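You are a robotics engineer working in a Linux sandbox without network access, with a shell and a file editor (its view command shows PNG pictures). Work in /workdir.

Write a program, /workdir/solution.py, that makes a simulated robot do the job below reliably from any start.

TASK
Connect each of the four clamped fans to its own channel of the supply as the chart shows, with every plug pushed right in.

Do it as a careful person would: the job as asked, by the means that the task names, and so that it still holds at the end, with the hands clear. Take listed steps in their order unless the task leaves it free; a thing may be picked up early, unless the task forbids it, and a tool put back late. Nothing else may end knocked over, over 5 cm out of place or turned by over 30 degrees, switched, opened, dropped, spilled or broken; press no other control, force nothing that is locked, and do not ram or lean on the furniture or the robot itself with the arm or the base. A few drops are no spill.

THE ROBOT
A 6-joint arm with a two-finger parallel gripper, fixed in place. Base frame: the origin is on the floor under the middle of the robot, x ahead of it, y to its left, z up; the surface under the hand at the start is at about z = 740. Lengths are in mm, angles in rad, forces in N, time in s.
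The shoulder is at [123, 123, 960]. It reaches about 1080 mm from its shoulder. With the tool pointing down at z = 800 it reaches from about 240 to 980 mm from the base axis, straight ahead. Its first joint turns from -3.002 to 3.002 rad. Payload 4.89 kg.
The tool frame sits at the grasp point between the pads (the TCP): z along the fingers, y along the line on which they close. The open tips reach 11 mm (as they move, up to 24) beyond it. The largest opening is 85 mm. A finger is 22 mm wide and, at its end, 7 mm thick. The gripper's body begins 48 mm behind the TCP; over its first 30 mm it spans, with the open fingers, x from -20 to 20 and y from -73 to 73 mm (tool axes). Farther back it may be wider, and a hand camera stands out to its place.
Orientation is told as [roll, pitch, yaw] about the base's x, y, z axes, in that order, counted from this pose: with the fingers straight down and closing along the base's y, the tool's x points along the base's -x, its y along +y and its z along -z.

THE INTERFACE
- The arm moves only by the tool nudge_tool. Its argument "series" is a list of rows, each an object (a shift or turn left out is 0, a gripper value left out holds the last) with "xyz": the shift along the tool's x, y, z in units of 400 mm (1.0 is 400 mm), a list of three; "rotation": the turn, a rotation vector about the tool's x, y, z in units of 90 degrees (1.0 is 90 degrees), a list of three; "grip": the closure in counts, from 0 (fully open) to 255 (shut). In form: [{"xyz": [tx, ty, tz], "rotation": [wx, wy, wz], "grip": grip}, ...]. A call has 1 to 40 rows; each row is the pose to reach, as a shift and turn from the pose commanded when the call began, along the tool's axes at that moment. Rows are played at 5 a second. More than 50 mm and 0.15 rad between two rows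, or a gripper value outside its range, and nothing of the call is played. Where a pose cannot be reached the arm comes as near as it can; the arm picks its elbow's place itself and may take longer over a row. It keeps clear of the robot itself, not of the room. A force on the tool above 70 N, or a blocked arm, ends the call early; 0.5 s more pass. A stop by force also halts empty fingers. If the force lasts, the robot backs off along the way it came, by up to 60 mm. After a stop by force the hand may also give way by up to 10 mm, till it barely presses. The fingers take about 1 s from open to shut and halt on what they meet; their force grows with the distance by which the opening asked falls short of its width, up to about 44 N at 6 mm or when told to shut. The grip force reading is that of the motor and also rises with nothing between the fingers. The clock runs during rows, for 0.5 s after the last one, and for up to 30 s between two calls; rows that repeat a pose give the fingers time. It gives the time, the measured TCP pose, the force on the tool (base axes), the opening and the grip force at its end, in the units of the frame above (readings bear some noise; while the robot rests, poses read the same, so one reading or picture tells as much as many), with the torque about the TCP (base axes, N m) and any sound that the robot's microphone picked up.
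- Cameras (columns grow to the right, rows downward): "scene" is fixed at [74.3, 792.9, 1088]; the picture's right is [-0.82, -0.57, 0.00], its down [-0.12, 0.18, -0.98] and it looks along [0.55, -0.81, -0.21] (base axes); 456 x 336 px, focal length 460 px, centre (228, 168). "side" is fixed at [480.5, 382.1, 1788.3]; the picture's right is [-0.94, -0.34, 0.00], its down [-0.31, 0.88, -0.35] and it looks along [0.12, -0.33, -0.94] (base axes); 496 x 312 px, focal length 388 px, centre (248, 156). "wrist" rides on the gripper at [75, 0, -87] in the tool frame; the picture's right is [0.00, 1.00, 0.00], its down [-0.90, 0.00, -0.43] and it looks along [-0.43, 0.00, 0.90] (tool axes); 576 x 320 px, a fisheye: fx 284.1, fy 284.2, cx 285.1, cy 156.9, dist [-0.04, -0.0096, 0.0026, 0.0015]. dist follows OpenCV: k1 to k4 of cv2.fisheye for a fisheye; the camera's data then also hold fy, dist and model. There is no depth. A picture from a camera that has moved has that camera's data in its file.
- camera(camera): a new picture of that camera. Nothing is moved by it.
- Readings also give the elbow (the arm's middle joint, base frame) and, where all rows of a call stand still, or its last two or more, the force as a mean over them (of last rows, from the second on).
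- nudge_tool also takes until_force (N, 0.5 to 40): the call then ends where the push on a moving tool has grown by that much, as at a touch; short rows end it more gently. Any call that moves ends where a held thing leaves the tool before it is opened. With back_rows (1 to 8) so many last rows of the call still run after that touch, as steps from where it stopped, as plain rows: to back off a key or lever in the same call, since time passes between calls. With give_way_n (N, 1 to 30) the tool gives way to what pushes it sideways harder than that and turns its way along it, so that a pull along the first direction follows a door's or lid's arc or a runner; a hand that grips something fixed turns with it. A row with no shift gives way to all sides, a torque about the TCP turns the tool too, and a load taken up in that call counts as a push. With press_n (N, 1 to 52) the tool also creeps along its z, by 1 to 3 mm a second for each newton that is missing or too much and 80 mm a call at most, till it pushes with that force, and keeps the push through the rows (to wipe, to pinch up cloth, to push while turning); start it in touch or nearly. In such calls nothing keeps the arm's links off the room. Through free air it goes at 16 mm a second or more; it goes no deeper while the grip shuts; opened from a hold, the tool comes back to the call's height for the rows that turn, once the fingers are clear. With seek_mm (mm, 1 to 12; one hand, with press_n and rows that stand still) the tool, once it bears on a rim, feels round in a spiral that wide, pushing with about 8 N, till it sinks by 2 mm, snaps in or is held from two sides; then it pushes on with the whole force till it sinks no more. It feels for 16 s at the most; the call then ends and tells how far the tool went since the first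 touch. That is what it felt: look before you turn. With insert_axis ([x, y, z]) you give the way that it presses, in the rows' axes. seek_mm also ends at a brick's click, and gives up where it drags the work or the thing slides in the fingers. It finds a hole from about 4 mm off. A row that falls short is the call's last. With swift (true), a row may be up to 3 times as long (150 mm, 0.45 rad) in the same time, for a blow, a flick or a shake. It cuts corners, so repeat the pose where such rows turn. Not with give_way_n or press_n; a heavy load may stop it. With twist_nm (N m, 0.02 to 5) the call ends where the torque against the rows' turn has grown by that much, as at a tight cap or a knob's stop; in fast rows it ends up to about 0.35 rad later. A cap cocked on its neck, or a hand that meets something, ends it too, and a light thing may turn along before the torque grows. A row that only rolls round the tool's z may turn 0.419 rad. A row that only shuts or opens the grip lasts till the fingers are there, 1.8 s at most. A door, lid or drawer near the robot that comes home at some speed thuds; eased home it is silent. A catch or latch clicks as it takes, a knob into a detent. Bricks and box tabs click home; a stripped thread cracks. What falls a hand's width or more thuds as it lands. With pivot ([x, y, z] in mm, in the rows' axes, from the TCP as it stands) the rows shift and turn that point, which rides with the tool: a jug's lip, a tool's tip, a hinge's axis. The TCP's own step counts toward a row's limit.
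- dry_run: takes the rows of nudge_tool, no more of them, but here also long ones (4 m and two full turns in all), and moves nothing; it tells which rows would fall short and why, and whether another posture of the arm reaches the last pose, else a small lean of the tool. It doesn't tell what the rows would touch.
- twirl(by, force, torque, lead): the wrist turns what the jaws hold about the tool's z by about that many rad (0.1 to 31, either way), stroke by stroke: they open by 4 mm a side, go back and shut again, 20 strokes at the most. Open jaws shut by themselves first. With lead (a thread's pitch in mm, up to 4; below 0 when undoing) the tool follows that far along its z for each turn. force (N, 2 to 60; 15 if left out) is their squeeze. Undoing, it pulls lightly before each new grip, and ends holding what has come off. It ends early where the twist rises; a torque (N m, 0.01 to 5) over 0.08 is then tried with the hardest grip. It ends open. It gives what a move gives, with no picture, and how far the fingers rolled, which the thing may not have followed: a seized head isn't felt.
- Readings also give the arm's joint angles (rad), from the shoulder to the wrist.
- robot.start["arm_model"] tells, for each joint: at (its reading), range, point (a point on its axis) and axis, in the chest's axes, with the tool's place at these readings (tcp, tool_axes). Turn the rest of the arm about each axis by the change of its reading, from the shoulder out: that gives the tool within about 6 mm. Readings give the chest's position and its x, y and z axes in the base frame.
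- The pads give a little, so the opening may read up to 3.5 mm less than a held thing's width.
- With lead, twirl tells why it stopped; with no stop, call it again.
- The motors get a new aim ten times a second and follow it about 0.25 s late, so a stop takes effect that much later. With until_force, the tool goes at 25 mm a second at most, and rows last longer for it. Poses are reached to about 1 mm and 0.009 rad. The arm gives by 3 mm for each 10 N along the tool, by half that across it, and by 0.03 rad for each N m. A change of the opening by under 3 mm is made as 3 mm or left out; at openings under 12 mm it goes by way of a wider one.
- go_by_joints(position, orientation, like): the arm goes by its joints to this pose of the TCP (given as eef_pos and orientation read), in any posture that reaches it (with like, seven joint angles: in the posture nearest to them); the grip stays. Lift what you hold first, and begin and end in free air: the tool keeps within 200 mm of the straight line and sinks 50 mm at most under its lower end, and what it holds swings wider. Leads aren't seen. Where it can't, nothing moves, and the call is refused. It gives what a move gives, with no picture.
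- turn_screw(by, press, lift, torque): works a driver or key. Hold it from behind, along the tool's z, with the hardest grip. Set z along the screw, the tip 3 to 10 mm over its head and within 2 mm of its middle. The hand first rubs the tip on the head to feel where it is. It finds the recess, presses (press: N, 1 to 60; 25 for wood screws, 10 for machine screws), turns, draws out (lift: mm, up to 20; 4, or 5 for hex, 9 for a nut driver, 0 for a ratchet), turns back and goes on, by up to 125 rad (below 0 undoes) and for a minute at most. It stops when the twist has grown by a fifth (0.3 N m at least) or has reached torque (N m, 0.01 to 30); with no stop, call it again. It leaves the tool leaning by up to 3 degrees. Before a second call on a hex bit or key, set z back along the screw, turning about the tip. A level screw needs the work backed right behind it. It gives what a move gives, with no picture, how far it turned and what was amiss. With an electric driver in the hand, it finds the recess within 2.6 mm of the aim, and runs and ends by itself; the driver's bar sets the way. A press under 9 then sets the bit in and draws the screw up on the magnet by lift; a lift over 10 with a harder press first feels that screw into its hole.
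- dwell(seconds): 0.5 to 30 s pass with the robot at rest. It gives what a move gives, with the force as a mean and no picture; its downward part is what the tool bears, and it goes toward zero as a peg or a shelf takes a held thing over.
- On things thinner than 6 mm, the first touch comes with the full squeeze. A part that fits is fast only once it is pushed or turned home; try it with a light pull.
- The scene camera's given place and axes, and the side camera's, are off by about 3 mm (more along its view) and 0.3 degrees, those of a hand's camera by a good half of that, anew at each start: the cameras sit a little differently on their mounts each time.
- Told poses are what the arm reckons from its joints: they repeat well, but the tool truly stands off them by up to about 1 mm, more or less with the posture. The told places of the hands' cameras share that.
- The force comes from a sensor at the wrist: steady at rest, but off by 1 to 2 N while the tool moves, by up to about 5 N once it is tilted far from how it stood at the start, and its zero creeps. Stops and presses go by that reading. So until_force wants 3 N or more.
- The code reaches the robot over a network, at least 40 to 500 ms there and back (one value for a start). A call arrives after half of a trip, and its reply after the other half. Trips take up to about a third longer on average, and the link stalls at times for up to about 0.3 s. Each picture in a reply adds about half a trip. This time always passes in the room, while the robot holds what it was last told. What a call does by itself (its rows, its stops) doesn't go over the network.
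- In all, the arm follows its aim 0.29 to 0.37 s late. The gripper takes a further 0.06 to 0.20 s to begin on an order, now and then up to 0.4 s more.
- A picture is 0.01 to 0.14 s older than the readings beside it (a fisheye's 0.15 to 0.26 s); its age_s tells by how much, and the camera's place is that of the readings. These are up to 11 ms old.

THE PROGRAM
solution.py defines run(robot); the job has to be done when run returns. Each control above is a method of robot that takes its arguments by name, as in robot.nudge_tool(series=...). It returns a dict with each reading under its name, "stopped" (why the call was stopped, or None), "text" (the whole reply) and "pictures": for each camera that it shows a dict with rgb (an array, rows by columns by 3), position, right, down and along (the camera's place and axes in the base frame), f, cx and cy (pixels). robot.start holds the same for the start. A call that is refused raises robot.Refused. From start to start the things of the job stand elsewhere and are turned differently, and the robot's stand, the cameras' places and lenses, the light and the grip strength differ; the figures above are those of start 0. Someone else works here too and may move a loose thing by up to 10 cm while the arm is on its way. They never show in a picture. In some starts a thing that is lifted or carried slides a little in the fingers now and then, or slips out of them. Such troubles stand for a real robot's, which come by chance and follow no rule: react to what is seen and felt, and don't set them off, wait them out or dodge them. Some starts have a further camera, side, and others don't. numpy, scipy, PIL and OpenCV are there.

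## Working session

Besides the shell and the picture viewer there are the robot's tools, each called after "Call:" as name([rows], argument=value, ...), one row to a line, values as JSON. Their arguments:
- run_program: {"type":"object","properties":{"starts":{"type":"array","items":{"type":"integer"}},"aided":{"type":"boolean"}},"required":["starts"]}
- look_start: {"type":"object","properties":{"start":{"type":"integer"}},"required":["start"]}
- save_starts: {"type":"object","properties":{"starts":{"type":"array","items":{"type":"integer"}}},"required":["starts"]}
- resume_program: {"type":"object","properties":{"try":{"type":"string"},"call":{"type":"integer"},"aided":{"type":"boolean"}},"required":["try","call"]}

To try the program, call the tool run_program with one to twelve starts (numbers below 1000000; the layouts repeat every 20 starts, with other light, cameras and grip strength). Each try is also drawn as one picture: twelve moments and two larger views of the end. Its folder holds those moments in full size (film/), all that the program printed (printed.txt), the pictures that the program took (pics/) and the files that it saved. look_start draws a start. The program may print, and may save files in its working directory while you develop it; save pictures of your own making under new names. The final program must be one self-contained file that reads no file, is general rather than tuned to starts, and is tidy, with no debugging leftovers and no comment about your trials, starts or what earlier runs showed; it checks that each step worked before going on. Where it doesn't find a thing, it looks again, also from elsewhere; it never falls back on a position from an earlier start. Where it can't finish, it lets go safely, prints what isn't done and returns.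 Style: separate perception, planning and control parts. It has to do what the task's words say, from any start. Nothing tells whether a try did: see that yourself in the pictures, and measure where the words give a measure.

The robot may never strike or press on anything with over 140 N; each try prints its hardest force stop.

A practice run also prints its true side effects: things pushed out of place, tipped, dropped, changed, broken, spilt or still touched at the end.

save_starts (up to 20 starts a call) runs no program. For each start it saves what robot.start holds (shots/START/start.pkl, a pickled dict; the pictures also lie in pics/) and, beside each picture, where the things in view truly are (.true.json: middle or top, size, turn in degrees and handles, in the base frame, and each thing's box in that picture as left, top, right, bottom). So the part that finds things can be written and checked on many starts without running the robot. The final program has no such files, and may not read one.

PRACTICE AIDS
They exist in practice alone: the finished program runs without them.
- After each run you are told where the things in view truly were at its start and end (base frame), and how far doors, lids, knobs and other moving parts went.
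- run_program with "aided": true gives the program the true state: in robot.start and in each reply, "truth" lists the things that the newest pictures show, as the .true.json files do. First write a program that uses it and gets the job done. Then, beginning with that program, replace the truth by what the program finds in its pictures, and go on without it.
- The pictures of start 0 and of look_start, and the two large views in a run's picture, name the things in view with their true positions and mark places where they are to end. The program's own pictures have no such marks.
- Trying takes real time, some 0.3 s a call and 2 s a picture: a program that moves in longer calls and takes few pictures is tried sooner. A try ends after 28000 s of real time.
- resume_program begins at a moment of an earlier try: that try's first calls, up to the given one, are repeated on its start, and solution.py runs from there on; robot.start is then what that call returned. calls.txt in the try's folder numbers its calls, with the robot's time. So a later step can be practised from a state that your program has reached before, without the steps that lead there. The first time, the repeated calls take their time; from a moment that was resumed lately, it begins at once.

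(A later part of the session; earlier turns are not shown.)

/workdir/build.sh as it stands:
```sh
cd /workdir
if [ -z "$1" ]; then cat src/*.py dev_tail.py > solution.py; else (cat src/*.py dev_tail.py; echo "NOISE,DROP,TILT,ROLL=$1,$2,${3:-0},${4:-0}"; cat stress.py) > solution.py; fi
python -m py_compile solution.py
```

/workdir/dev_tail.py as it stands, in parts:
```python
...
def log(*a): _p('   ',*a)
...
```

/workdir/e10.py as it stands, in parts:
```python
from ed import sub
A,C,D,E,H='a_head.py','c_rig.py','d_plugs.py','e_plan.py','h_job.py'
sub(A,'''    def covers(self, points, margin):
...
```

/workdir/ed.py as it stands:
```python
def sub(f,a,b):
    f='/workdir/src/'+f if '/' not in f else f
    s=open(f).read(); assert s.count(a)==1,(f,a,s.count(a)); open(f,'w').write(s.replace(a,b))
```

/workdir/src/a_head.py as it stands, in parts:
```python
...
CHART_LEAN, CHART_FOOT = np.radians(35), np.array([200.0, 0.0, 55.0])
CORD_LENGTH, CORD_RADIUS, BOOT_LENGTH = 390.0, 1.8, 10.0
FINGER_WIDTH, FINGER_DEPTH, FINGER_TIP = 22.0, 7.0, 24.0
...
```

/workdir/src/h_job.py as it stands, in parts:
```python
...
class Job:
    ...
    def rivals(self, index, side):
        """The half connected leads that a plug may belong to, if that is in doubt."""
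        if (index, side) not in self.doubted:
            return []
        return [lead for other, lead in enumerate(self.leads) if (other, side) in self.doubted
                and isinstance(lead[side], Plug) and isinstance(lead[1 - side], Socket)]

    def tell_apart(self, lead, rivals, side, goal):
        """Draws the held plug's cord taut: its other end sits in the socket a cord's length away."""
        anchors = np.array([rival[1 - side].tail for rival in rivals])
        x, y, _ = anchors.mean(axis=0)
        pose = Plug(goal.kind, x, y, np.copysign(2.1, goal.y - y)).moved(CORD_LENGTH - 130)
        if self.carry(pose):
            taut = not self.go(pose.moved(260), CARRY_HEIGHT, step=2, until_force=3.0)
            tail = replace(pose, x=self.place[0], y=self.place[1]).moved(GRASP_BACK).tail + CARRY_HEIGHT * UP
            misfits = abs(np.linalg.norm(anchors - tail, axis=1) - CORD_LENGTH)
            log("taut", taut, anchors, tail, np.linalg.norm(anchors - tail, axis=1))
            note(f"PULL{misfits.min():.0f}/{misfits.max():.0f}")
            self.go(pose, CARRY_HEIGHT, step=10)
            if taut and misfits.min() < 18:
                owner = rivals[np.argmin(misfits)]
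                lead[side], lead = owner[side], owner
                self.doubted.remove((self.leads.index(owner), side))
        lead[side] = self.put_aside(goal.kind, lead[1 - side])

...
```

Call:
resume_program(try="048_start312", call=227)

```text
start 312: the program ran to its end; ended at 822 s after 204 calls; force stops 0; side effects: none; picture: runs/053_start312/film.png
truly, at the start (base frame, mm): charging lead middle [526.0, 17.0, 744.0]; wide plug middle [648.0, 32.0, 746.0], turned -61.0 degrees; small plug middle [612.0, 109.0, 744.0], turned -63.0 degrees; charging lead middle [617.0, 15.0, 745.0]; wide plug middle [742.0, 13.0, 745.0], turned -73.0 degrees; small plug middle [714.0, 92.0, 744.0], turned -71.0 degrees; charging lead middle [609.0, -62.0, 745.0]; wide plug middle [731.0, -88.0, 745.0], turned -120.0 degrees; small plug middle [686.0, -158.0, 744.0], turned -123.0 degrees; charging lead middle [506.0, -232.0, 742.0]; wide plug middle [592.0, -141.0, 745.0], turned -63.0 degrees; small plug middle [630.0, -216.0, 744.0], turned -63.0 degrees
truly, at the end (base frame, mm): charging lead middle [670.0, 56.0, 763.0]; wide plug middle [775.0, 40.0, 786.0], turned -90.0 degrees; small plug middle [775.0, 120.0, 794.0], turned -90.0 degrees; charging lead middle [682.0, 98.0, 766.0]; wide plug middle [775.0, -32.0, 785.0], turned -90.0 degrees; small plug middle [775.0, 205.0, 794.0], turned -90.0 degrees; charging lead middle [679.0, -90.0, 765.0]; wide plug middle [775.0, 4.0, 786.0], turned -90.0 degrees; small plug middle [775.0, -220.0, 794.0], turned -90.0 degrees; charging lead middle [669.0, -205.0, 765.0]; wide plug middle [775.0, -104.0, 786.0], turned -90.0 degrees; small plug middle [775.0, -305.0, 794.0],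 turned -90.0 degrees; channel chart middle [1071.0, -50.0, 873.0], turned -90.0 degrees
All four fans are connected as the chart shows.
real 472 cpu 20
moved s255 HAUL s255 PULL17/45 s255 HAUL s255 ok6.6 s170 ok6.9
```

```bash
cd /workdir && for r in 052 053; do grep -B4 -A12 "taut" runs/${r}_start312/trace.txt | grep -v "gap 8[45]\|survey" | cut -c1-175;  grep "leads\|holds" runs/${r}_start312/trace.txt | cut -c1-150; done
```

```text
[17] t=499.4 [643.5, 94.2, 765.1] [0.002, 0.0, 0.352] F[-0.3, -0.8, -0.6] gap 12.8  
[18] t=502.9 [643.8, 94.5, 831.8] [0.002, 0.0, 0.352] F[-0.2, -0.2, -1.0] gap 12.8  
[19] t=509.3 [620.9, 227.1, 831.8] [0.002, 0.002, 2.101] F[-0.4, -0.7, -0.5] gap 13.1  
[20] t=515.7 [553.8, 342.5, 831.6] [0.002, 0.002, 2.101] F[0.1, -1.2, -0.9] gap 13.1  stopped in row 22: the force on the tool changed by as much as was ask
    taut True [[-37.   90.   45.6]
 [-37.   18.   45.6]] [-226.04  376.11   72.5 ] [343.98 405.84]
    NOTE PULL16/46
[21] t=519.4 [622.1, 227.8, 831.6] [0.002, 0.002, 2.1] F[-0.4, 0.0, -0.3] gap 12.8  
[22] t=524.2 [632.0, 207.3, 831.7] [0.002, 0.0, 0.006] F[-0.2, -0.2, -1.0] gap 13.1  
[23] t=527.5 [631.7, 207.3, 774.8] [0.002, 0.0, 0.006] F[-0.3, -0.7, -0.4] gap 13.1  
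[24] t=529.4 [632.0, 206.0, 765.3] [0.002, 0.0, 0.006] F[0.1, -0.3, -0.4] gap 13.1  
[25] t=531.1 [632.0, 206.0, 765.3] [0.002, 0.0, 0.006] F[-0.4, -0.7, -0.5] gap 25.9  
[26] t=533.5 [631.3, 206.2, 868.2] [0.002, 0.0, 0.006] F[-0.4, -0.4, -1.0] gap 25.9  
    leads [54] [-170] | [90] (-145,145,18;0.99) | [-54] [-255] | [18] (-146,166,42;1.04) set() {(3, 1), (1, 1)}
    holds channel 3 0.875
    leads [54] [-170] | [90] (-168,174,42;1.19) | [-54] [-255] | [18] (-152,256,24;1.19) set() {(1, 1)}
    holds channel 3 0.875
    leads [54] [-170] | [90] (-168,174,42;1.08) | [-54] [-255] | [18] [255] set() {(1, 1)}
    leads [54] [-170] | [90] (-259,205,48;1.14) | [-54] [-255] | [18] [255] set() {(1, 1)}
    leads [54] [-170] | [90] [170] | [-54] [-255] | [18] [255] set() {(1, 1)}
    leads [54] [-170] | [90] [170] | [-54] [-255] | [18] [255] set() {(1, 1)}
[38] t=501.9 [633.4, 89.8, 764.9] [0.0, -0.005, 0.691] F[-0.2, -0.6, -0.1] gap 12.8  
[39] t=505.5 [633.1, 89.9, 831.6] [0.0, -0.005, 0.691] F[-0.5, -0.2, -1.1] gap 12.8  
[40] t=511.9 [622.1, 227.2, 832.4] [-0.002, 0.0, 2.096] F[-0.2, -0.8, -0.7] gap 13.1  
[41] t=518.5 [554.0, 344.1, 832.1] [-0.002, 0.0, 2.096] F[0.7, -1.6, -0.8] gap 12.8  stopped in row 22: the force on the tool changed by as much as was ask
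    taut True [[-37.   90.   45.6]
 [-37.   18.   45.6]] [-225.84  377.71   72.5 ] [345.2  407.16]
    NOTE PULL17/45
[42] t=522.2 [621.2, 227.7, 832.4] [-0.002, 0.0, 2.096] F[-0.1, -0.2, -0.7] gap 12.8  
[43] t=527.0 [632.0, 207.1, 831.8] [0.003, -0.003, -0.003] F[0.0, -0.4, -0.6] gap 13.1  
[44] t=530.3 [631.8, 207.3, 774.1] [0.003, -0.003, -0.002] F[-0.4, -0.5, -0.5] gap 13.1  
[45] t=532.2 [631.8, 207.3, 765.7] [0.003, -0.003, -0.002] F[-0.2, -0.3, -0.5] gap 13.1  
[46] t=534.0 [631.8, 207.3, 765.7] [0.003, -0.003, -0.002] F[-0.1, -0.5, -0.5] gap 25.9  
[47] t=536.3 [631.5, 207.0, 867.8] [0.003, -0.003, -0.002] F[-0.1, -0.1, -0.8] gap 25.9  
    holds fan 2 from the left 0.0
    leads [54] [-170] | [90] (-32,152,24;0.95) | [-54] [-255] | [18] (-14,160,18;0.67) set() {(3, 1), (1, 1)}
    leads [54] [-170] | [90] (-216,104,84;1.08) | [-54] [-255] | [18] (-156,142,42;1.20) set() {(3, 1), (1, 1)}
    holds channel 3 0.75
    leads [54] [-170] | [90] (-232,130,96;1.01) | [-54] [-255] | [18] (-156,258,6;1.17) set() {(1, 1)}
    holds channel 3 0.875
    leads [54] [-170] | [90] (-230,130,96;1.14) | [-54] [-255] | [18] (-188,206,0;1.18) set() {(1, 1)}
    holds channel 3 0.875
    leads [54] [-170] | [90] (-230,130,96;1.14) | [-54] [-255] | [18] [255] set() {(1, 1)}
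    leads [54] [-170] | [90] [170] | [-54] [-255] | [18] [255] set() {(1, 1)}
    leads [54] [-170] | [90] [170] | [-54] [-255] | [18] [255] set() {(1, 1)}
```

```bash
cd /workdir && python - <<'E'
from ed import sub
sub('a_head.py','CORD_LENGTH, CORD_RADIUS, BOOT_LENGTH = 390.0, 1.8, 10.0','CORD_LENGTH, TAUT_LENGTH, CORD_RADIUS, BOOT_LENGTH = 390.0, 405.0, 1.8, 10.0')
sub('h_job.py','axis=1) - CORD_LENGTH)\n            log("taut"','axis=1) - TAUT_LENGTH)\n            log("taut"')
sub('h_job.py','''            if taut and misfits.min() < 18:
                owner = rivals[np.argmin(misfits)]
                lead[side], lead = owner[side], owner
''','''            if taut and misfits.min() < 14:
                owner = rivals[np.argmin(misfits)]
                lead[side] = owner[side]
                lead = owner
''')
E
python final.py && sh build.sh
```

```text
lines 1337 long 0 
```

Call:
run_program(starts=[332,307,311])

```text
start 332: the program ran to its end; ended at 636 s after 361 calls; force stops 0; side effects: none; picture: runs/054_start332/film.png
truly, at the start (base frame, mm): charging lead middle [526.0, 17.0, 744.0]; wide plug middle [648.0, 32.0, 746.0], turned -61.0 degrees; small plug middle [612.0, 109.0, 744.0], turned -63.0 degrees; charging lead middle [617.0, 15.0, 745.0]; wide plug middle [742.0, 13.0, 745.0], turned -73.0 degrees; small plug middle [714.0, 92.0, 744.0], turned -71.0 degrees; charging lead middle [609.0, -62.0, 745.0]; wide plug middle [731.0, -88.0, 745.0], turned -120.0 degrees; small plug middle [686.0, -158.0, 744.0], turned -123.0 degrees; charging lead middle [506.0, -232.0, 742.0]; wide plug middle [592.0, -141.0, 745.0], turned -63.0 degrees; small plug middle [630.0, -216.0, 744.0], turned -63.0 degrees
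truly, at the end (base frame, mm): charging lead middle [680.0, 35.0, 762.0]; wide plug middle [775.0, 40.0, 786.0], turned -90.0 degrees; small plug middle [775.0, 120.0, 794.0], turned -90.0 degrees; charging lead middle [680.0, 94.0, 764.0]; wide plug middle [775.0, -32.0, 786.0], turned -90.0 degrees; small plug middle [775.0, 205.0, 794.0], turned -90.0 degrees; charging lead middle [674.0, -105.0, 762.0]; wide plug middle [775.0, 4.0, 786.0], turned -90.0 degrees; small plug middle [775.0, -220.0, 794.0], turned -90.0 degrees; charging lead middle [669.0, -205.0, 765.0]; wide plug middle [775.0, -104.0, 786.0], turned -90.0 degrees; small plug middle [775.0, -305.0, 794.0], turned -90.0 degrees; channel chart middle [1071.0, -50.0, 873.0], turned -90.0 degrees
All four fans are connected as the chart shows.
real 822 cpu 46
w18 ok9.4 s-255 ok7.7 s-170 ok7.3 w54 land-0,-8R0:0.04 ok9.4 w-54 land0,0R9:0.20 ok8.8 w90 land-12,8R44:0.33 MISS4.5 f-0.7 p-6 ok9.2 s255 ok6.6 s170 land36,-24FR0:0.27 ok6.1 s255 ok8.3

start 307: the program ran to its end; ended at 552 s after 317 calls; force stops 0; side effects: none; picture: runs/054_start307/film.png
truly, at the start (base frame, mm): charging lead middle [596.0, 280.0, 742.0]; wide plug middle [663.0, 174.0, 745.0], turned -128.0 degrees; small plug middle [715.0, 241.0, 744.0], turned -128.0 degrees; charging lead middle [671.0, 136.0, 744.0]; wide plug middle [781.0, 82.0, 745.0], turned -95.0 degrees; small plug middle [789.0, 166.0, 744.0], turned -95.0 degrees; charging lead middle [660.0, 15.0, 742.0]; wide plug middle [782.0, -12.0, 745.0], turned -122.0 degrees; small plug middle [737.0, -83.0, 744.0], turned -122.0 degrees; charging lead middle [614.0, -189.0, 742.0]; wide plug middle [731.0, -145.0, 745.0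], turned -89.0 degrees; small plug middle [732.0, -229.0, 744.0], turned -89.0 degrees
truly, at the end (base frame, mm): charging lead middle [723.0, 138.0, 770.0]; wide plug middle [825.0, 18.0, 786.0], turned -90.0 degrees; small plug middle [825.0, 255.0, 794.0], turned -90.0 degrees; charging lead middle [714.0, 123.0, 765.0]; wide plug middle [825.0, 90.0, 786.0], turned -90.0 degrees; small plug middle [825.0, 170.0, 794.0], turned -90.0 degrees; charging lead middle [722.0, -58.0, 764.0]; wide plug middle [825.0, 54.0, 786.0], turned -90.0 degrees; small plug middle [825.0, -170.0, 794.0], turned -90.0 degrees; charging lead middle [719.0, -154.0, 765.0]; wide plug middle [825.0, -54.0, 786.0], turned -90.0 degrees; small plug middle [825.0, -255.0, 794.0], turned -90.0 degrees; channel chart middle [1121.0, 0.0, 873.0], turned -90.0 degrees
All four fans are connected as the chart shows.
real 638 cpu 44
w90 ok8.2 s170 ok6.2 w54 ok7.8 w-54 ok8.0 s-170 ok6.3 s-255 ok5.9 s255 ok6.0 w18 land-12,8R30:0.27 ok7.3

start 311: the program ran to its end; ended at 573 s after 315 calls; force stops 0; side effects: none; picture: runs/054_start311/film.png
truly, at the start (base frame, mm): charging lead middle [719.0, 222.0, 742.0]; wide plug middle [816.0, 143.0, 745.0], turned -109.0 degrees; small plug middle [843.0, 222.0, 744.0], turned -109.0 degrees; charging lead middle [714.0, -9.0, 742.0]; wide plug middle [839.0, -7.0, 745.0], turned -70.0 degrees; small plug middle [810.0, 71.0, 744.0], turned -70.0 degrees; charging lead middle [718.0, -155.0, 742.0]; wide plug middle [835.0, -112.0, 745.0], turned -89.0 degrees; small plug middle [836.0, -196.0, 744.0], turned -89.0 degrees; charging lead middle [668.0, -357.0, 742.0]; wide plug middle [752.0, -264.0,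 745.0], turned -62.0 degrees; small plug middle [791.0, -339.0, 744.0], turned -62.0 degrees
truly, at the end (base frame, mm): charging lead middle [773.0, 88.0, 769.0]; wide plug middle [875.0, -32.0, 786.0], turned -90.0 degrees; small plug middle [875.0, 205.0, 794.0], turned -90.0 degrees; charging lead middle [763.0, 66.0, 764.0]; wide plug middle [875.0, 40.0, 786.0], turned -90.0 degrees; small plug middle [875.0, 120.0, 794.0], turned -90.0 degrees; charging lead middle [772.0, -110.0, 766.0]; wide plug middle [875.0, 4.0, 786.0], turned -90.0 degrees; small plug middle [875.0, -220.0, 794.0], turned -90.0 degrees; charging lead middle [769.0, -204.0, 765.0]; wide plug middle [875.0, -104.0, 786.0], turned -90.0 degrees; small plug middle [875.0, -305.0, 794.0], turned -90.0 degrees; channel chart middle [1171.0, -50.0, 873.0], turned -90.0 degrees
All four fans are connected as the chart shows.
real 628 cpu 43
w90 ok7.1 s255 ok5.3 s-170 ok6.7 w18 ok7.4 s170 ok5.8 w54 ok8.3 w-54 ok8.1 s-255 ok7.4
```

Call:
run_program(starts=[352,314,315])

```text
start 352: the program ran to its end; ended at 590 s after 320 calls; force stops 0; side effects: none; picture: runs/055_start352/film.png
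truly, at the start (base frame, mm): charging lead middle [526.0, 17.0, 744.0]; wide plug middle [648.0, 32.0, 746.0], turned -61.0 degrees; small plug middle [612.0, 109.0, 744.0], turned -63.0 degrees; charging lead middle [617.0, 15.0, 745.0]; wide plug middle [742.0, 13.0, 745.0], turned -73.0 degrees; small plug middle [714.0, 92.0, 744.0], turned -71.0 degrees; charging lead middle [609.0, -62.0, 745.0]; wide plug middle [731.0, -88.0, 745.0], turned -120.0 degrees; small plug middle [686.0, -158.0, 744.0], turned -123.0 degrees; charging lead middle [506.0, -232.0, 742.0]; wide plug middle [592.0, -141.0, 745.0], turned -63.0 degrees; small plug middle [630.0, -216.0, 744.0], turned -63.0 degrees
truly, at the end (base frame, mm): charging lead middle [678.0, 37.0, 764.0]; wide plug middle [775.0, 40.0, 786.0], turned -90.0 degrees; small plug middle [775.0, 120.0, 794.0], turned -90.0 degrees; charging lead middle [724.0, 85.0, 787.0]; wide plug middle [775.0, -32.0, 786.0], turned -90.0 degrees; small plug middle [775.0, 205.0, 794.0], turned -90.0 degrees; charging lead middle [675.0, -103.0, 762.0]; wide plug middle [775.0, 4.0, 786.0], turned -90.0 degrees; small plug middle [775.0, -220.0, 794.0], turned -90.0 degrees; charging lead middle [669.0, -205.0, 765.0]; wide plug middle [775.0, -104.0, 786.0], turned -90.0 degrees; small plug middle [775.0, -305.0, 794.0], turned -90.0 degrees; channel chart middle [1071.0, -50.0, 873.0], turned -90.0 degrees
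All four fans are connected as the chart shows.
real 647 cpu 48
w18 ok8.3 s-255 ok7.0 s-170 ok6.5 w54 land-0,-8R0:0.04 ok8.8 w-54 land0,0R9:0.20 ok8.4 w90 land-12,8R47:0.27 ok8.4 s255 ok7.0 s170 land-0,8R0:0.18 ok6.6

start 314: the program ran to its end; ended at 564 s after 316 calls; force stops 0; side effects: none; picture: runs/055_start314/film.png
truly, at the start (base frame, mm): charging lead middle [616.0, 324.0, 742.0]; wide plug middle [722.0, 258.0, 745.0], turned -102.0 degrees; small plug middle [740.0, 341.0, 744.0], turned -102.0 degrees; charging lead middle [646.0, 145.0, 742.0]; wide plug middle [768.0, 121.0, 745.0], turned -81.0 degrees; small plug middle [755.0, 204.0, 744.0], turned -81.0 degrees; charging lead middle [636.0, -28.0, 742.0]; wide plug middle [727.0, 58.0, 745.0], turned -66.0 degrees; small plug middle [761.0, -19.0, 744.0], turned -66.0 degrees; charging lead middle [640.0, -207.0, 742.0]; wide plug middle [736.0, -128.0, 745.0], turned -70.0 degrees; small plug middle [765.0, -207.0, 744.0], turned -70.0 degrees
truly, at the end (base frame, mm): charging lead middle [725.0, 238.0, 766.0]; wide plug middle [825.0, 118.0, 786.0], turned -90.0 degrees; small plug middle [825.0, 355.0, 794.0], turned -90.0 degrees; charging lead middle [712.0, 228.0, 765.0]; wide plug middle [825.0, 190.0, 786.0], turned -90.0 degrees; small plug middle [825.0, 270.0, 794.0], turned -90.0 degrees; charging lead middle [723.0, 40.0, 765.0]; wide plug middle [825.0, 154.0, 786.0], turned -90.0 degrees; small plug middle [825.0, -70.0, 794.0], turned -90.0 degrees; charging lead middle [719.0, -54.0, 765.0]; wide plug middle [825.0, 46.0, 786.0], turned -90.0 degrees; small plug middle [825.0, -155.0, 794.0], turned -90.0 degrees; channel chart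 middle [1121.0, 100.0, 873.0], turned -90.0 degrees
All four fans are connected as the chart shows.
real 553 cpu 49
s-170 ok6.4 s255 ok7.5 s170 ok6.9 w90 ok8.1 w54 ok8.5 w-54 ok8.5 s-255 ok7.4 w18 land0,-24R0:0.12 ok9.6

start 315: the program ran to its end; ended at 606 s after 315 calls; force stops 0; side effects: none; picture: runs/055_start315/film.png
truly, at the start (base frame, mm): charging lead middle [485.0, 299.0, 742.0]; wide plug middle [586.0, 226.0, 745.0], turned -106.0 degrees; small plug middle [609.0, 306.0, 744.0], turned -106.0 degrees; charging lead middle [565.0, 158.0, 742.0]; wide plug middle [660.0, 88.0, 745.0], turned -115.0 degrees; small plug middle [695.0, 164.0, 744.0], turned -115.0 degrees; charging lead middle [476.0, -21.0, 743.0]; wide plug middle [578.0, 26.0, 745.0], turned -97.0 degrees; small plug middle [607.0, -60.0, 744.0], turned -88.0 degrees; charging lead middle [451.0, -40.0, 741.0]; wide plug middle [575.0, -22.0, 745.0], turned -101.0 degrees; small plug middle [558.0, -104.0, 744.0], turned -102.0 degrees
truly, at the end (base frame, mm): charging lead middle [612.0, 173.0, 764.0]; wide plug middle [725.0, 140.0, 786.0], turned -90.0 degrees; small plug middle [725.0, 220.0, 794.0], turned -90.0 degrees; charging lead middle [625.0, 181.0, 766.0]; wide plug middle [725.0, 68.0, 785.0], turned -90.0 degrees; small plug middle [725.0, 305.0, 794.0], turned -90.0 degrees; charging lead middle [622.0, -10.0, 765.0]; wide plug middle [725.0, 104.0, 785.0], turned -90.0 degrees; small plug middle [725.0, -120.0, 794.0], turned -90.0 degrees; charging lead middle [619.0, -107.0, 764.0]; wide plug middle [725.0, -4.0, 785.0], turned -90.0 degrees; small plug middle [725.0, -205.0, 794.0], turned -90.0 degrees; channel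 chart middle [1021.0, 50.0, 873.0], turned -90.0 degrees
All four fans are connected as the chart shows.
real 576 cpu 49
s255 ok6.1 w90 ok8.1 s-255 ok6.7 s-170 ok6.4 w-54 ok8.1 w18 ok8.4 w54 ok8.6 s170 ok5.9
```

Call:
run_program(starts=[372,316,317])

```text
start 372: the program ran to its end; ended at 597 s after 319 calls; force stops 0; side effects: none; picture: runs/056_start372/film.png
truly, at the start (base frame, mm): charging lead middle [526.0, 17.0, 744.0]; wide plug middle [648.0, 32.0, 746.0], turned -61.0 degrees; small plug middle [612.0, 109.0, 744.0], turned -63.0 degrees; charging lead middle [617.0, 15.0, 745.0]; wide plug middle [742.0, 13.0, 745.0], turned -73.0 degrees; small plug middle [714.0, 93.0, 744.0], turned -71.0 degrees; charging lead middle [609.0, -62.0, 745.0]; wide plug middle [731.0, -88.0, 745.0], turned -120.0 degrees; small plug middle [686.0, -158.0, 744.0], turned -123.0 degrees; charging lead middle [506.0, -232.0, 742.0]; wide plug middle [592.0, -141.0, 745.0], turned -63.0 degrees; small plug middle [630.0, -216.0, 744.0], turned -63.0 degrees
truly, at the end (base frame, mm): charging lead middle [676.0, 37.0, 767.0]; wide plug middle [775.0, 40.0, 786.0], turned -90.0 degrees; small plug middle [775.0, 120.0, 794.0], turned -90.0 degrees; charging lead middle [675.0, 84.0, 764.0]; wide plug middle [775.0, -32.0, 786.0], turned -90.0 degrees; small plug middle [775.0, 205.0, 794.0], turned -90.0 degrees; charging lead middle [673.0, -104.0, 765.0]; wide plug middle [775.0, 4.0, 786.0], turned -90.0 degrees; small plug middle [775.0, -220.0, 794.0], turned -90.0 degrees; charging lead middle [669.0, -207.0, 765.0]; wide plug middle [775.0, -104.0, 786.0], turned -90.0 degrees; small plug middle [775.0, -305.0,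 794.0], turned -90.0 degrees; channel chart middle [1071.0, -50.0, 873.0], turned -90.0 degrees
All four fans are connected as the chart shows.
real 729 cpu 47
w18 ok7.7 w90 ok8.0 s-255 ok6.4 s-170 ok6.6 s255 ok6.0 w54 land-0,-8R0:0.04 ok7.7 w-54 land0,0R10:0.20 ok7.7 s170 land48,8FR0:0.22 ok6.2

start 316: the program ran to its end; ended at 556 s after 315 calls; force stops 0; side effects: none; picture: runs/056_start316/film.png
truly, at the start (base frame, mm): charging lead middle [471.0, 203.0, 743.0]; wide plug middle [595.0, 217.0, 746.0], turned -67.0 degrees; small plug middle [559.0, 292.0, 744.0], turned -64.0 degrees; charging lead middle [541.0, 143.0, 743.0]; wide plug middle [655.0, 91.0, 745.0], turned -94.0 degrees; small plug middle [661.0, 175.0, 744.0], turned -93.0 degrees; charging lead middle [574.0, 12.0, 742.0]; wide plug middle [697.0, 33.0, 745.0], turned -100.0 degrees; small plug middle [682.0, -50.0, 744.0], turned -100.0 degrees; charging lead middle [552.0, -243.0, 742.0]; wide plug middle [659.0, -178.0, 745.0], turned -79.0 degrees; small plug middle [675.0, -260.0, 744.0], turned -79.0 degrees
truly, at the end (base frame, mm): charging lead middle [625.0, 189.0, 766.0]; wide plug middle [725.0, 68.0, 786.0], turned -90.0 degrees; small plug middle [725.0, 305.0, 794.0], turned -90.0 degrees; charging lead middle [613.0, 168.0, 764.0]; wide plug middle [725.0, 140.0, 786.0], turned -90.0 degrees; small plug middle [725.0, 220.0, 794.0], turned -90.0 degrees; charging lead middle [623.0, -10.0, 764.0]; wide plug middle [725.0, 104.0, 786.0], turned -90.0 degrees; small plug middle [725.0, -120.0, 794.0], turned -90.0 degrees; charging lead middle [619.0, -104.0, 765.0]; wide plug middle [725.0, -4.0, 786.0], turned -90.0 degrees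; small plug middle [725.0, -205.0, 794.0], turned -90.0 degrees; channel chart middle [1021.0, 50.0, 873.0], turned -90.0 degrees
All four fans are connected as the chart shows.
real 659 cpu 45
s255 ok5.5 w90 ok7.7 s-170 ok6.3 w54 ok7.6 w18 ok7.6 w-54 ok8.0 s170 ok5.7 s-255 ok6.4

start 317: the program ran to its end; ended at 575 s after 317 calls; force stops 0; side effects: none; picture: runs/056_start317/film.png
truly, at the start (base frame, mm): charging lead middle [433.0, 102.0, 743.0]; wide plug middle [549.0, 56.0, 745.0], turned -92.0 degrees; small plug middle [551.0, 140.0, 744.0], turned -92.0 degrees; charging lead middle [524.0, 57.0, 742.0]; wide plug middle [645.0, 25.0, 745.0], turned -85.0 degrees; small plug middle [638.0, 109.0, 744.0], turned -85.0 degrees; charging lead middle [525.0, -93.0, 742.0]; wide plug middle [647.0, -67.0, 745.0], turned -98.0 degrees; small plug middle [636.0, -150.0, 744.0], turned -98.0 degrees; charging lead middle [485.0, -229.0, 742.0]; wide plug middle [608.0, -245.0, 745.0], turned -117.0 degrees; small plug middle [570.0, -319.0, 744.0], turned -117.0 degrees
truly, at the end (base frame, mm): charging lead middle [573.0, 36.0, 769.0]; wide plug middle [675.0, -82.0, 786.0], turned -90.0 degrees; small plug middle [675.0, 155.0, 794.0], turned -90.0 degrees; charging lead middle [563.0, 41.0, 764.0]; wide plug middle [675.0, -10.0, 785.0], turned -90.0 degrees; small plug middle [675.0, 70.0, 794.0], turned -90.0 degrees; charging lead middle [572.0, -158.0, 764.0]; wide plug middle [675.0, -46.0, 786.0], turned -90.0 degrees; small plug middle [675.0, -270.0, 794.0], turned -90.0 degrees; charging lead middle [569.0, -259.0, 764.0]; wide plug middle [675.0, -154.0, 786.0], turned -90.0 degrees; small plug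 middle [675.0, -355.0, 794.0], turned -90.0 degrees; channel chart middle [971.0, -100.0, 873.0], turned -90.0 degrees
All four fans are connected as the chart shows.
real 682 cpu 45
w54 ok9.5 s-255 ok7.7 s-170 ok8.1 w90 ok10.0 w18 land0,-24R0:0.12 ok9.3 s170 ok6.8 s255 ok7.2 w-54 land-0,16R0:0.48 ok9.8
```

Call:
run_program(starts=[333,318,319])

```text
start 333: the program ran to its end; ended at 575 s after 317 calls; force stops 0; side effects: none; picture: runs/057_start333/film.png
truly, at the start (base frame, mm): charging lead middle [605.0, 332.0, 742.0]; wide plug middle [676.0, 229.0, 745.0], turned -125.0 degrees; small plug middle [725.0, 298.0, 744.0], turned -126.0 degrees; charging lead middle [667.0, 103.0, 742.0]; wide plug middle [789.0, 73.0, 745.0], turned -84.0 degrees; small plug middle [780.0, 157.0, 744.0], turned -84.0 degrees; charging lead middle [665.0, -45.0, 742.0]; wide plug middle [767.0, 27.0, 745.0], turned -74.0 degrees; small plug middle [790.0, -54.0, 744.0], turned -74.0 degrees; charging lead middle [573.0, -72.0, 743.0]; wide plug middle [694.0, -102.0, 746.0], turned -124.0 degrees; small plug middle [647.0, -173.0, 744.0], turned -123.0 degrees
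truly, at the end (base frame, mm): charging lead middle [723.0, 188.0, 770.0]; wide plug middle [825.0, 68.0, 786.0], turned -90.0 degrees; small plug middle [825.0, 305.0, 794.0], turned -90.0 degrees; charging lead middle [712.0, 173.0, 764.0]; wide plug middle [825.0, 140.0, 786.0], turned -90.0 degrees; small plug middle [825.0, 220.0, 794.0], turned -90.0 degrees; charging lead middle [723.0, -10.0, 764.0]; wide plug middle [825.0, 104.0, 786.0], turned -90.0 degrees; small plug middle [825.0, -120.0, 794.0], turned -90.0 degrees; charging lead middle [719.0, -107.0, 765.0]; wide plug middle [825.0, -4.0, 786.0], turned -90.0 degrees; small plug middle [825.0, -205.0, 794.0], turned -90.0 degrees; channel chart middle [1121.0, 68.0, 873.0], turned -90.0 degrees
All four fans are connected as the chart shows.
real 726 cpu 48
s170 ok7.5 s-255 ok9.1 s-170 ok8.3 w90 ok9.7 w54 ok9.6 w-54 ok10.6 s255 ok7.4 w18 land-24,8R45:0.33 ok9.4

start 318: the program ran to its end; ended at 653 s after 315 calls; force stops 0; side effects: none; picture: runs/057_start318/film.png
truly, at the start (base frame, mm): charging lead middle [565.0, 170.0, 743.0]; wide plug middle [687.0, 155.0, 746.0], turned -77.0 degrees; small plug middle [673.0, 236.0, 745.0], turned -77.0 degrees; charging lead middle [654.0, 175.0, 743.0]; wide plug middle [746.0, 91.0, 745.0], turned -111.0 degrees; small plug middle [778.0, 169.0, 744.0], turned -113.0 degrees; charging lead middle [630.0, -123.0, 742.0]; wide plug middle [724.0, -44.0, 745.0], turned -71.0 degrees; small plug middle [755.0, -122.0, 744.0], turned -72.0 degrees; charging lead middle [587.0, -171.0, 744.0]; wide plug middle [711.0, -177.0, 746.0], turned -113.0 degrees; small plug middle [679.0, -256.0, 744.0], turned -112.0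 degrees
truly, at the end (base frame, mm): charging lead middle [725.0, 136.0, 764.0]; wide plug middle [825.0, 18.0, 786.0], turned -90.0 degrees; small plug middle [825.0, 255.0, 794.0], turned -90.0 degrees; charging lead middle [716.0, 146.0, 762.0]; wide plug middle [825.0, 90.0, 786.0], turned -90.0 degrees; small plug middle [825.0, 170.0, 794.0], turned -90.0 degrees; charging lead middle [722.0, -57.0, 764.0]; wide plug middle [825.0, 54.0, 786.0], turned -90.0 degrees; small plug middle [825.0, -170.0, 794.0], turned -90.0 degrees; charging lead middle [719.0, -154.0, 765.0]; wide plug middle [825.0, -54.0, 786.0], turned -90.0 degrees; small plug middle [825.0, -255.0, 794.0], turned -90.0 degrees; channel chart middle [1121.0, 0.0, 873.0], turned -90.0 degrees
All four fans are connected as the chart shows.
real 756 cpu 46
w18 ok8.9 w90 ok9.5 s170 ok7.1 s255 ok7.0 w54 ok8.7 w-54 ok10.1 s-170 ok7.1 s-255 ok7.8

start 319: the program ran to its end; ended at 620 s after 315 calls; force stops 0; side effects: none; picture: runs/057_start319/film.png
truly, at the start (base frame, mm): charging lead middle [567.0, 332.0, 742.0]; wide plug middle [668.0, 258.0, 745.0], turned -106.0 degrees; small plug middle [692.0, 339.0, 744.0], turned -106.0 degrees; charging lead middle [582.0, 110.0, 742.0]; wide plug middle [699.0, 67.0, 745.0], turned -91.0 degrees; small plug middle [700.0, 151.0, 744.0], turned -91.0 degrees; charging lead middle [512.0, -39.0, 742.0]; wide plug middle [626.0, 14.0, 745.0], turned -85.0 degrees; small plug middle [633.0, -70.0, 744.0], turned -85.0 degrees; charging lead middle [496.0, -196.0, 742.0]; wide plug middle [614.0, -155.0, 745.0], turned -91.0 degrees; small plug middle [613.0, -239.0, 744.0], turned -91.0 degrees
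truly, at the end (base frame, mm): charging lead middle [623.0, 186.0, 769.0]; wide plug middle [725.0, 68.0, 786.0], turned -90.0 degrees; small plug middle [725.0, 305.0, 794.0], turned -90.0 degrees; charging lead middle [613.0, 189.0, 764.0]; wide plug middle [725.0, 140.0, 786.0], turned -90.0 degrees; small plug middle [725.0, 220.0, 794.0], turned -90.0 degrees; charging lead middle [622.0, -7.0, 765.0]; wide plug middle [725.0, 104.0, 786.0], turned -90.0 degrees; small plug middle [725.0, -120.0, 794.0], turned -90.0 degrees; charging lead middle [619.0, -104.0, 765.0]; wide plug middle [725.0, -4.0, 786.0], turned -90.0 degrees; small plug middle [725.0, -205.0, 794.0], turned -90.0 degrees; channel chart middle [1021.0, 50.0, 873.0], turned -90.0 degrees
All four fans are connected as the chart shows.
real 726 cpu 47
s170 ok6.3 w90 ok8.0 w18 ok9.0 s255 ok7.7 w54 ok8.3 w-54 ok8.6 s-170 ok7.7 s-255 ok7.2
```

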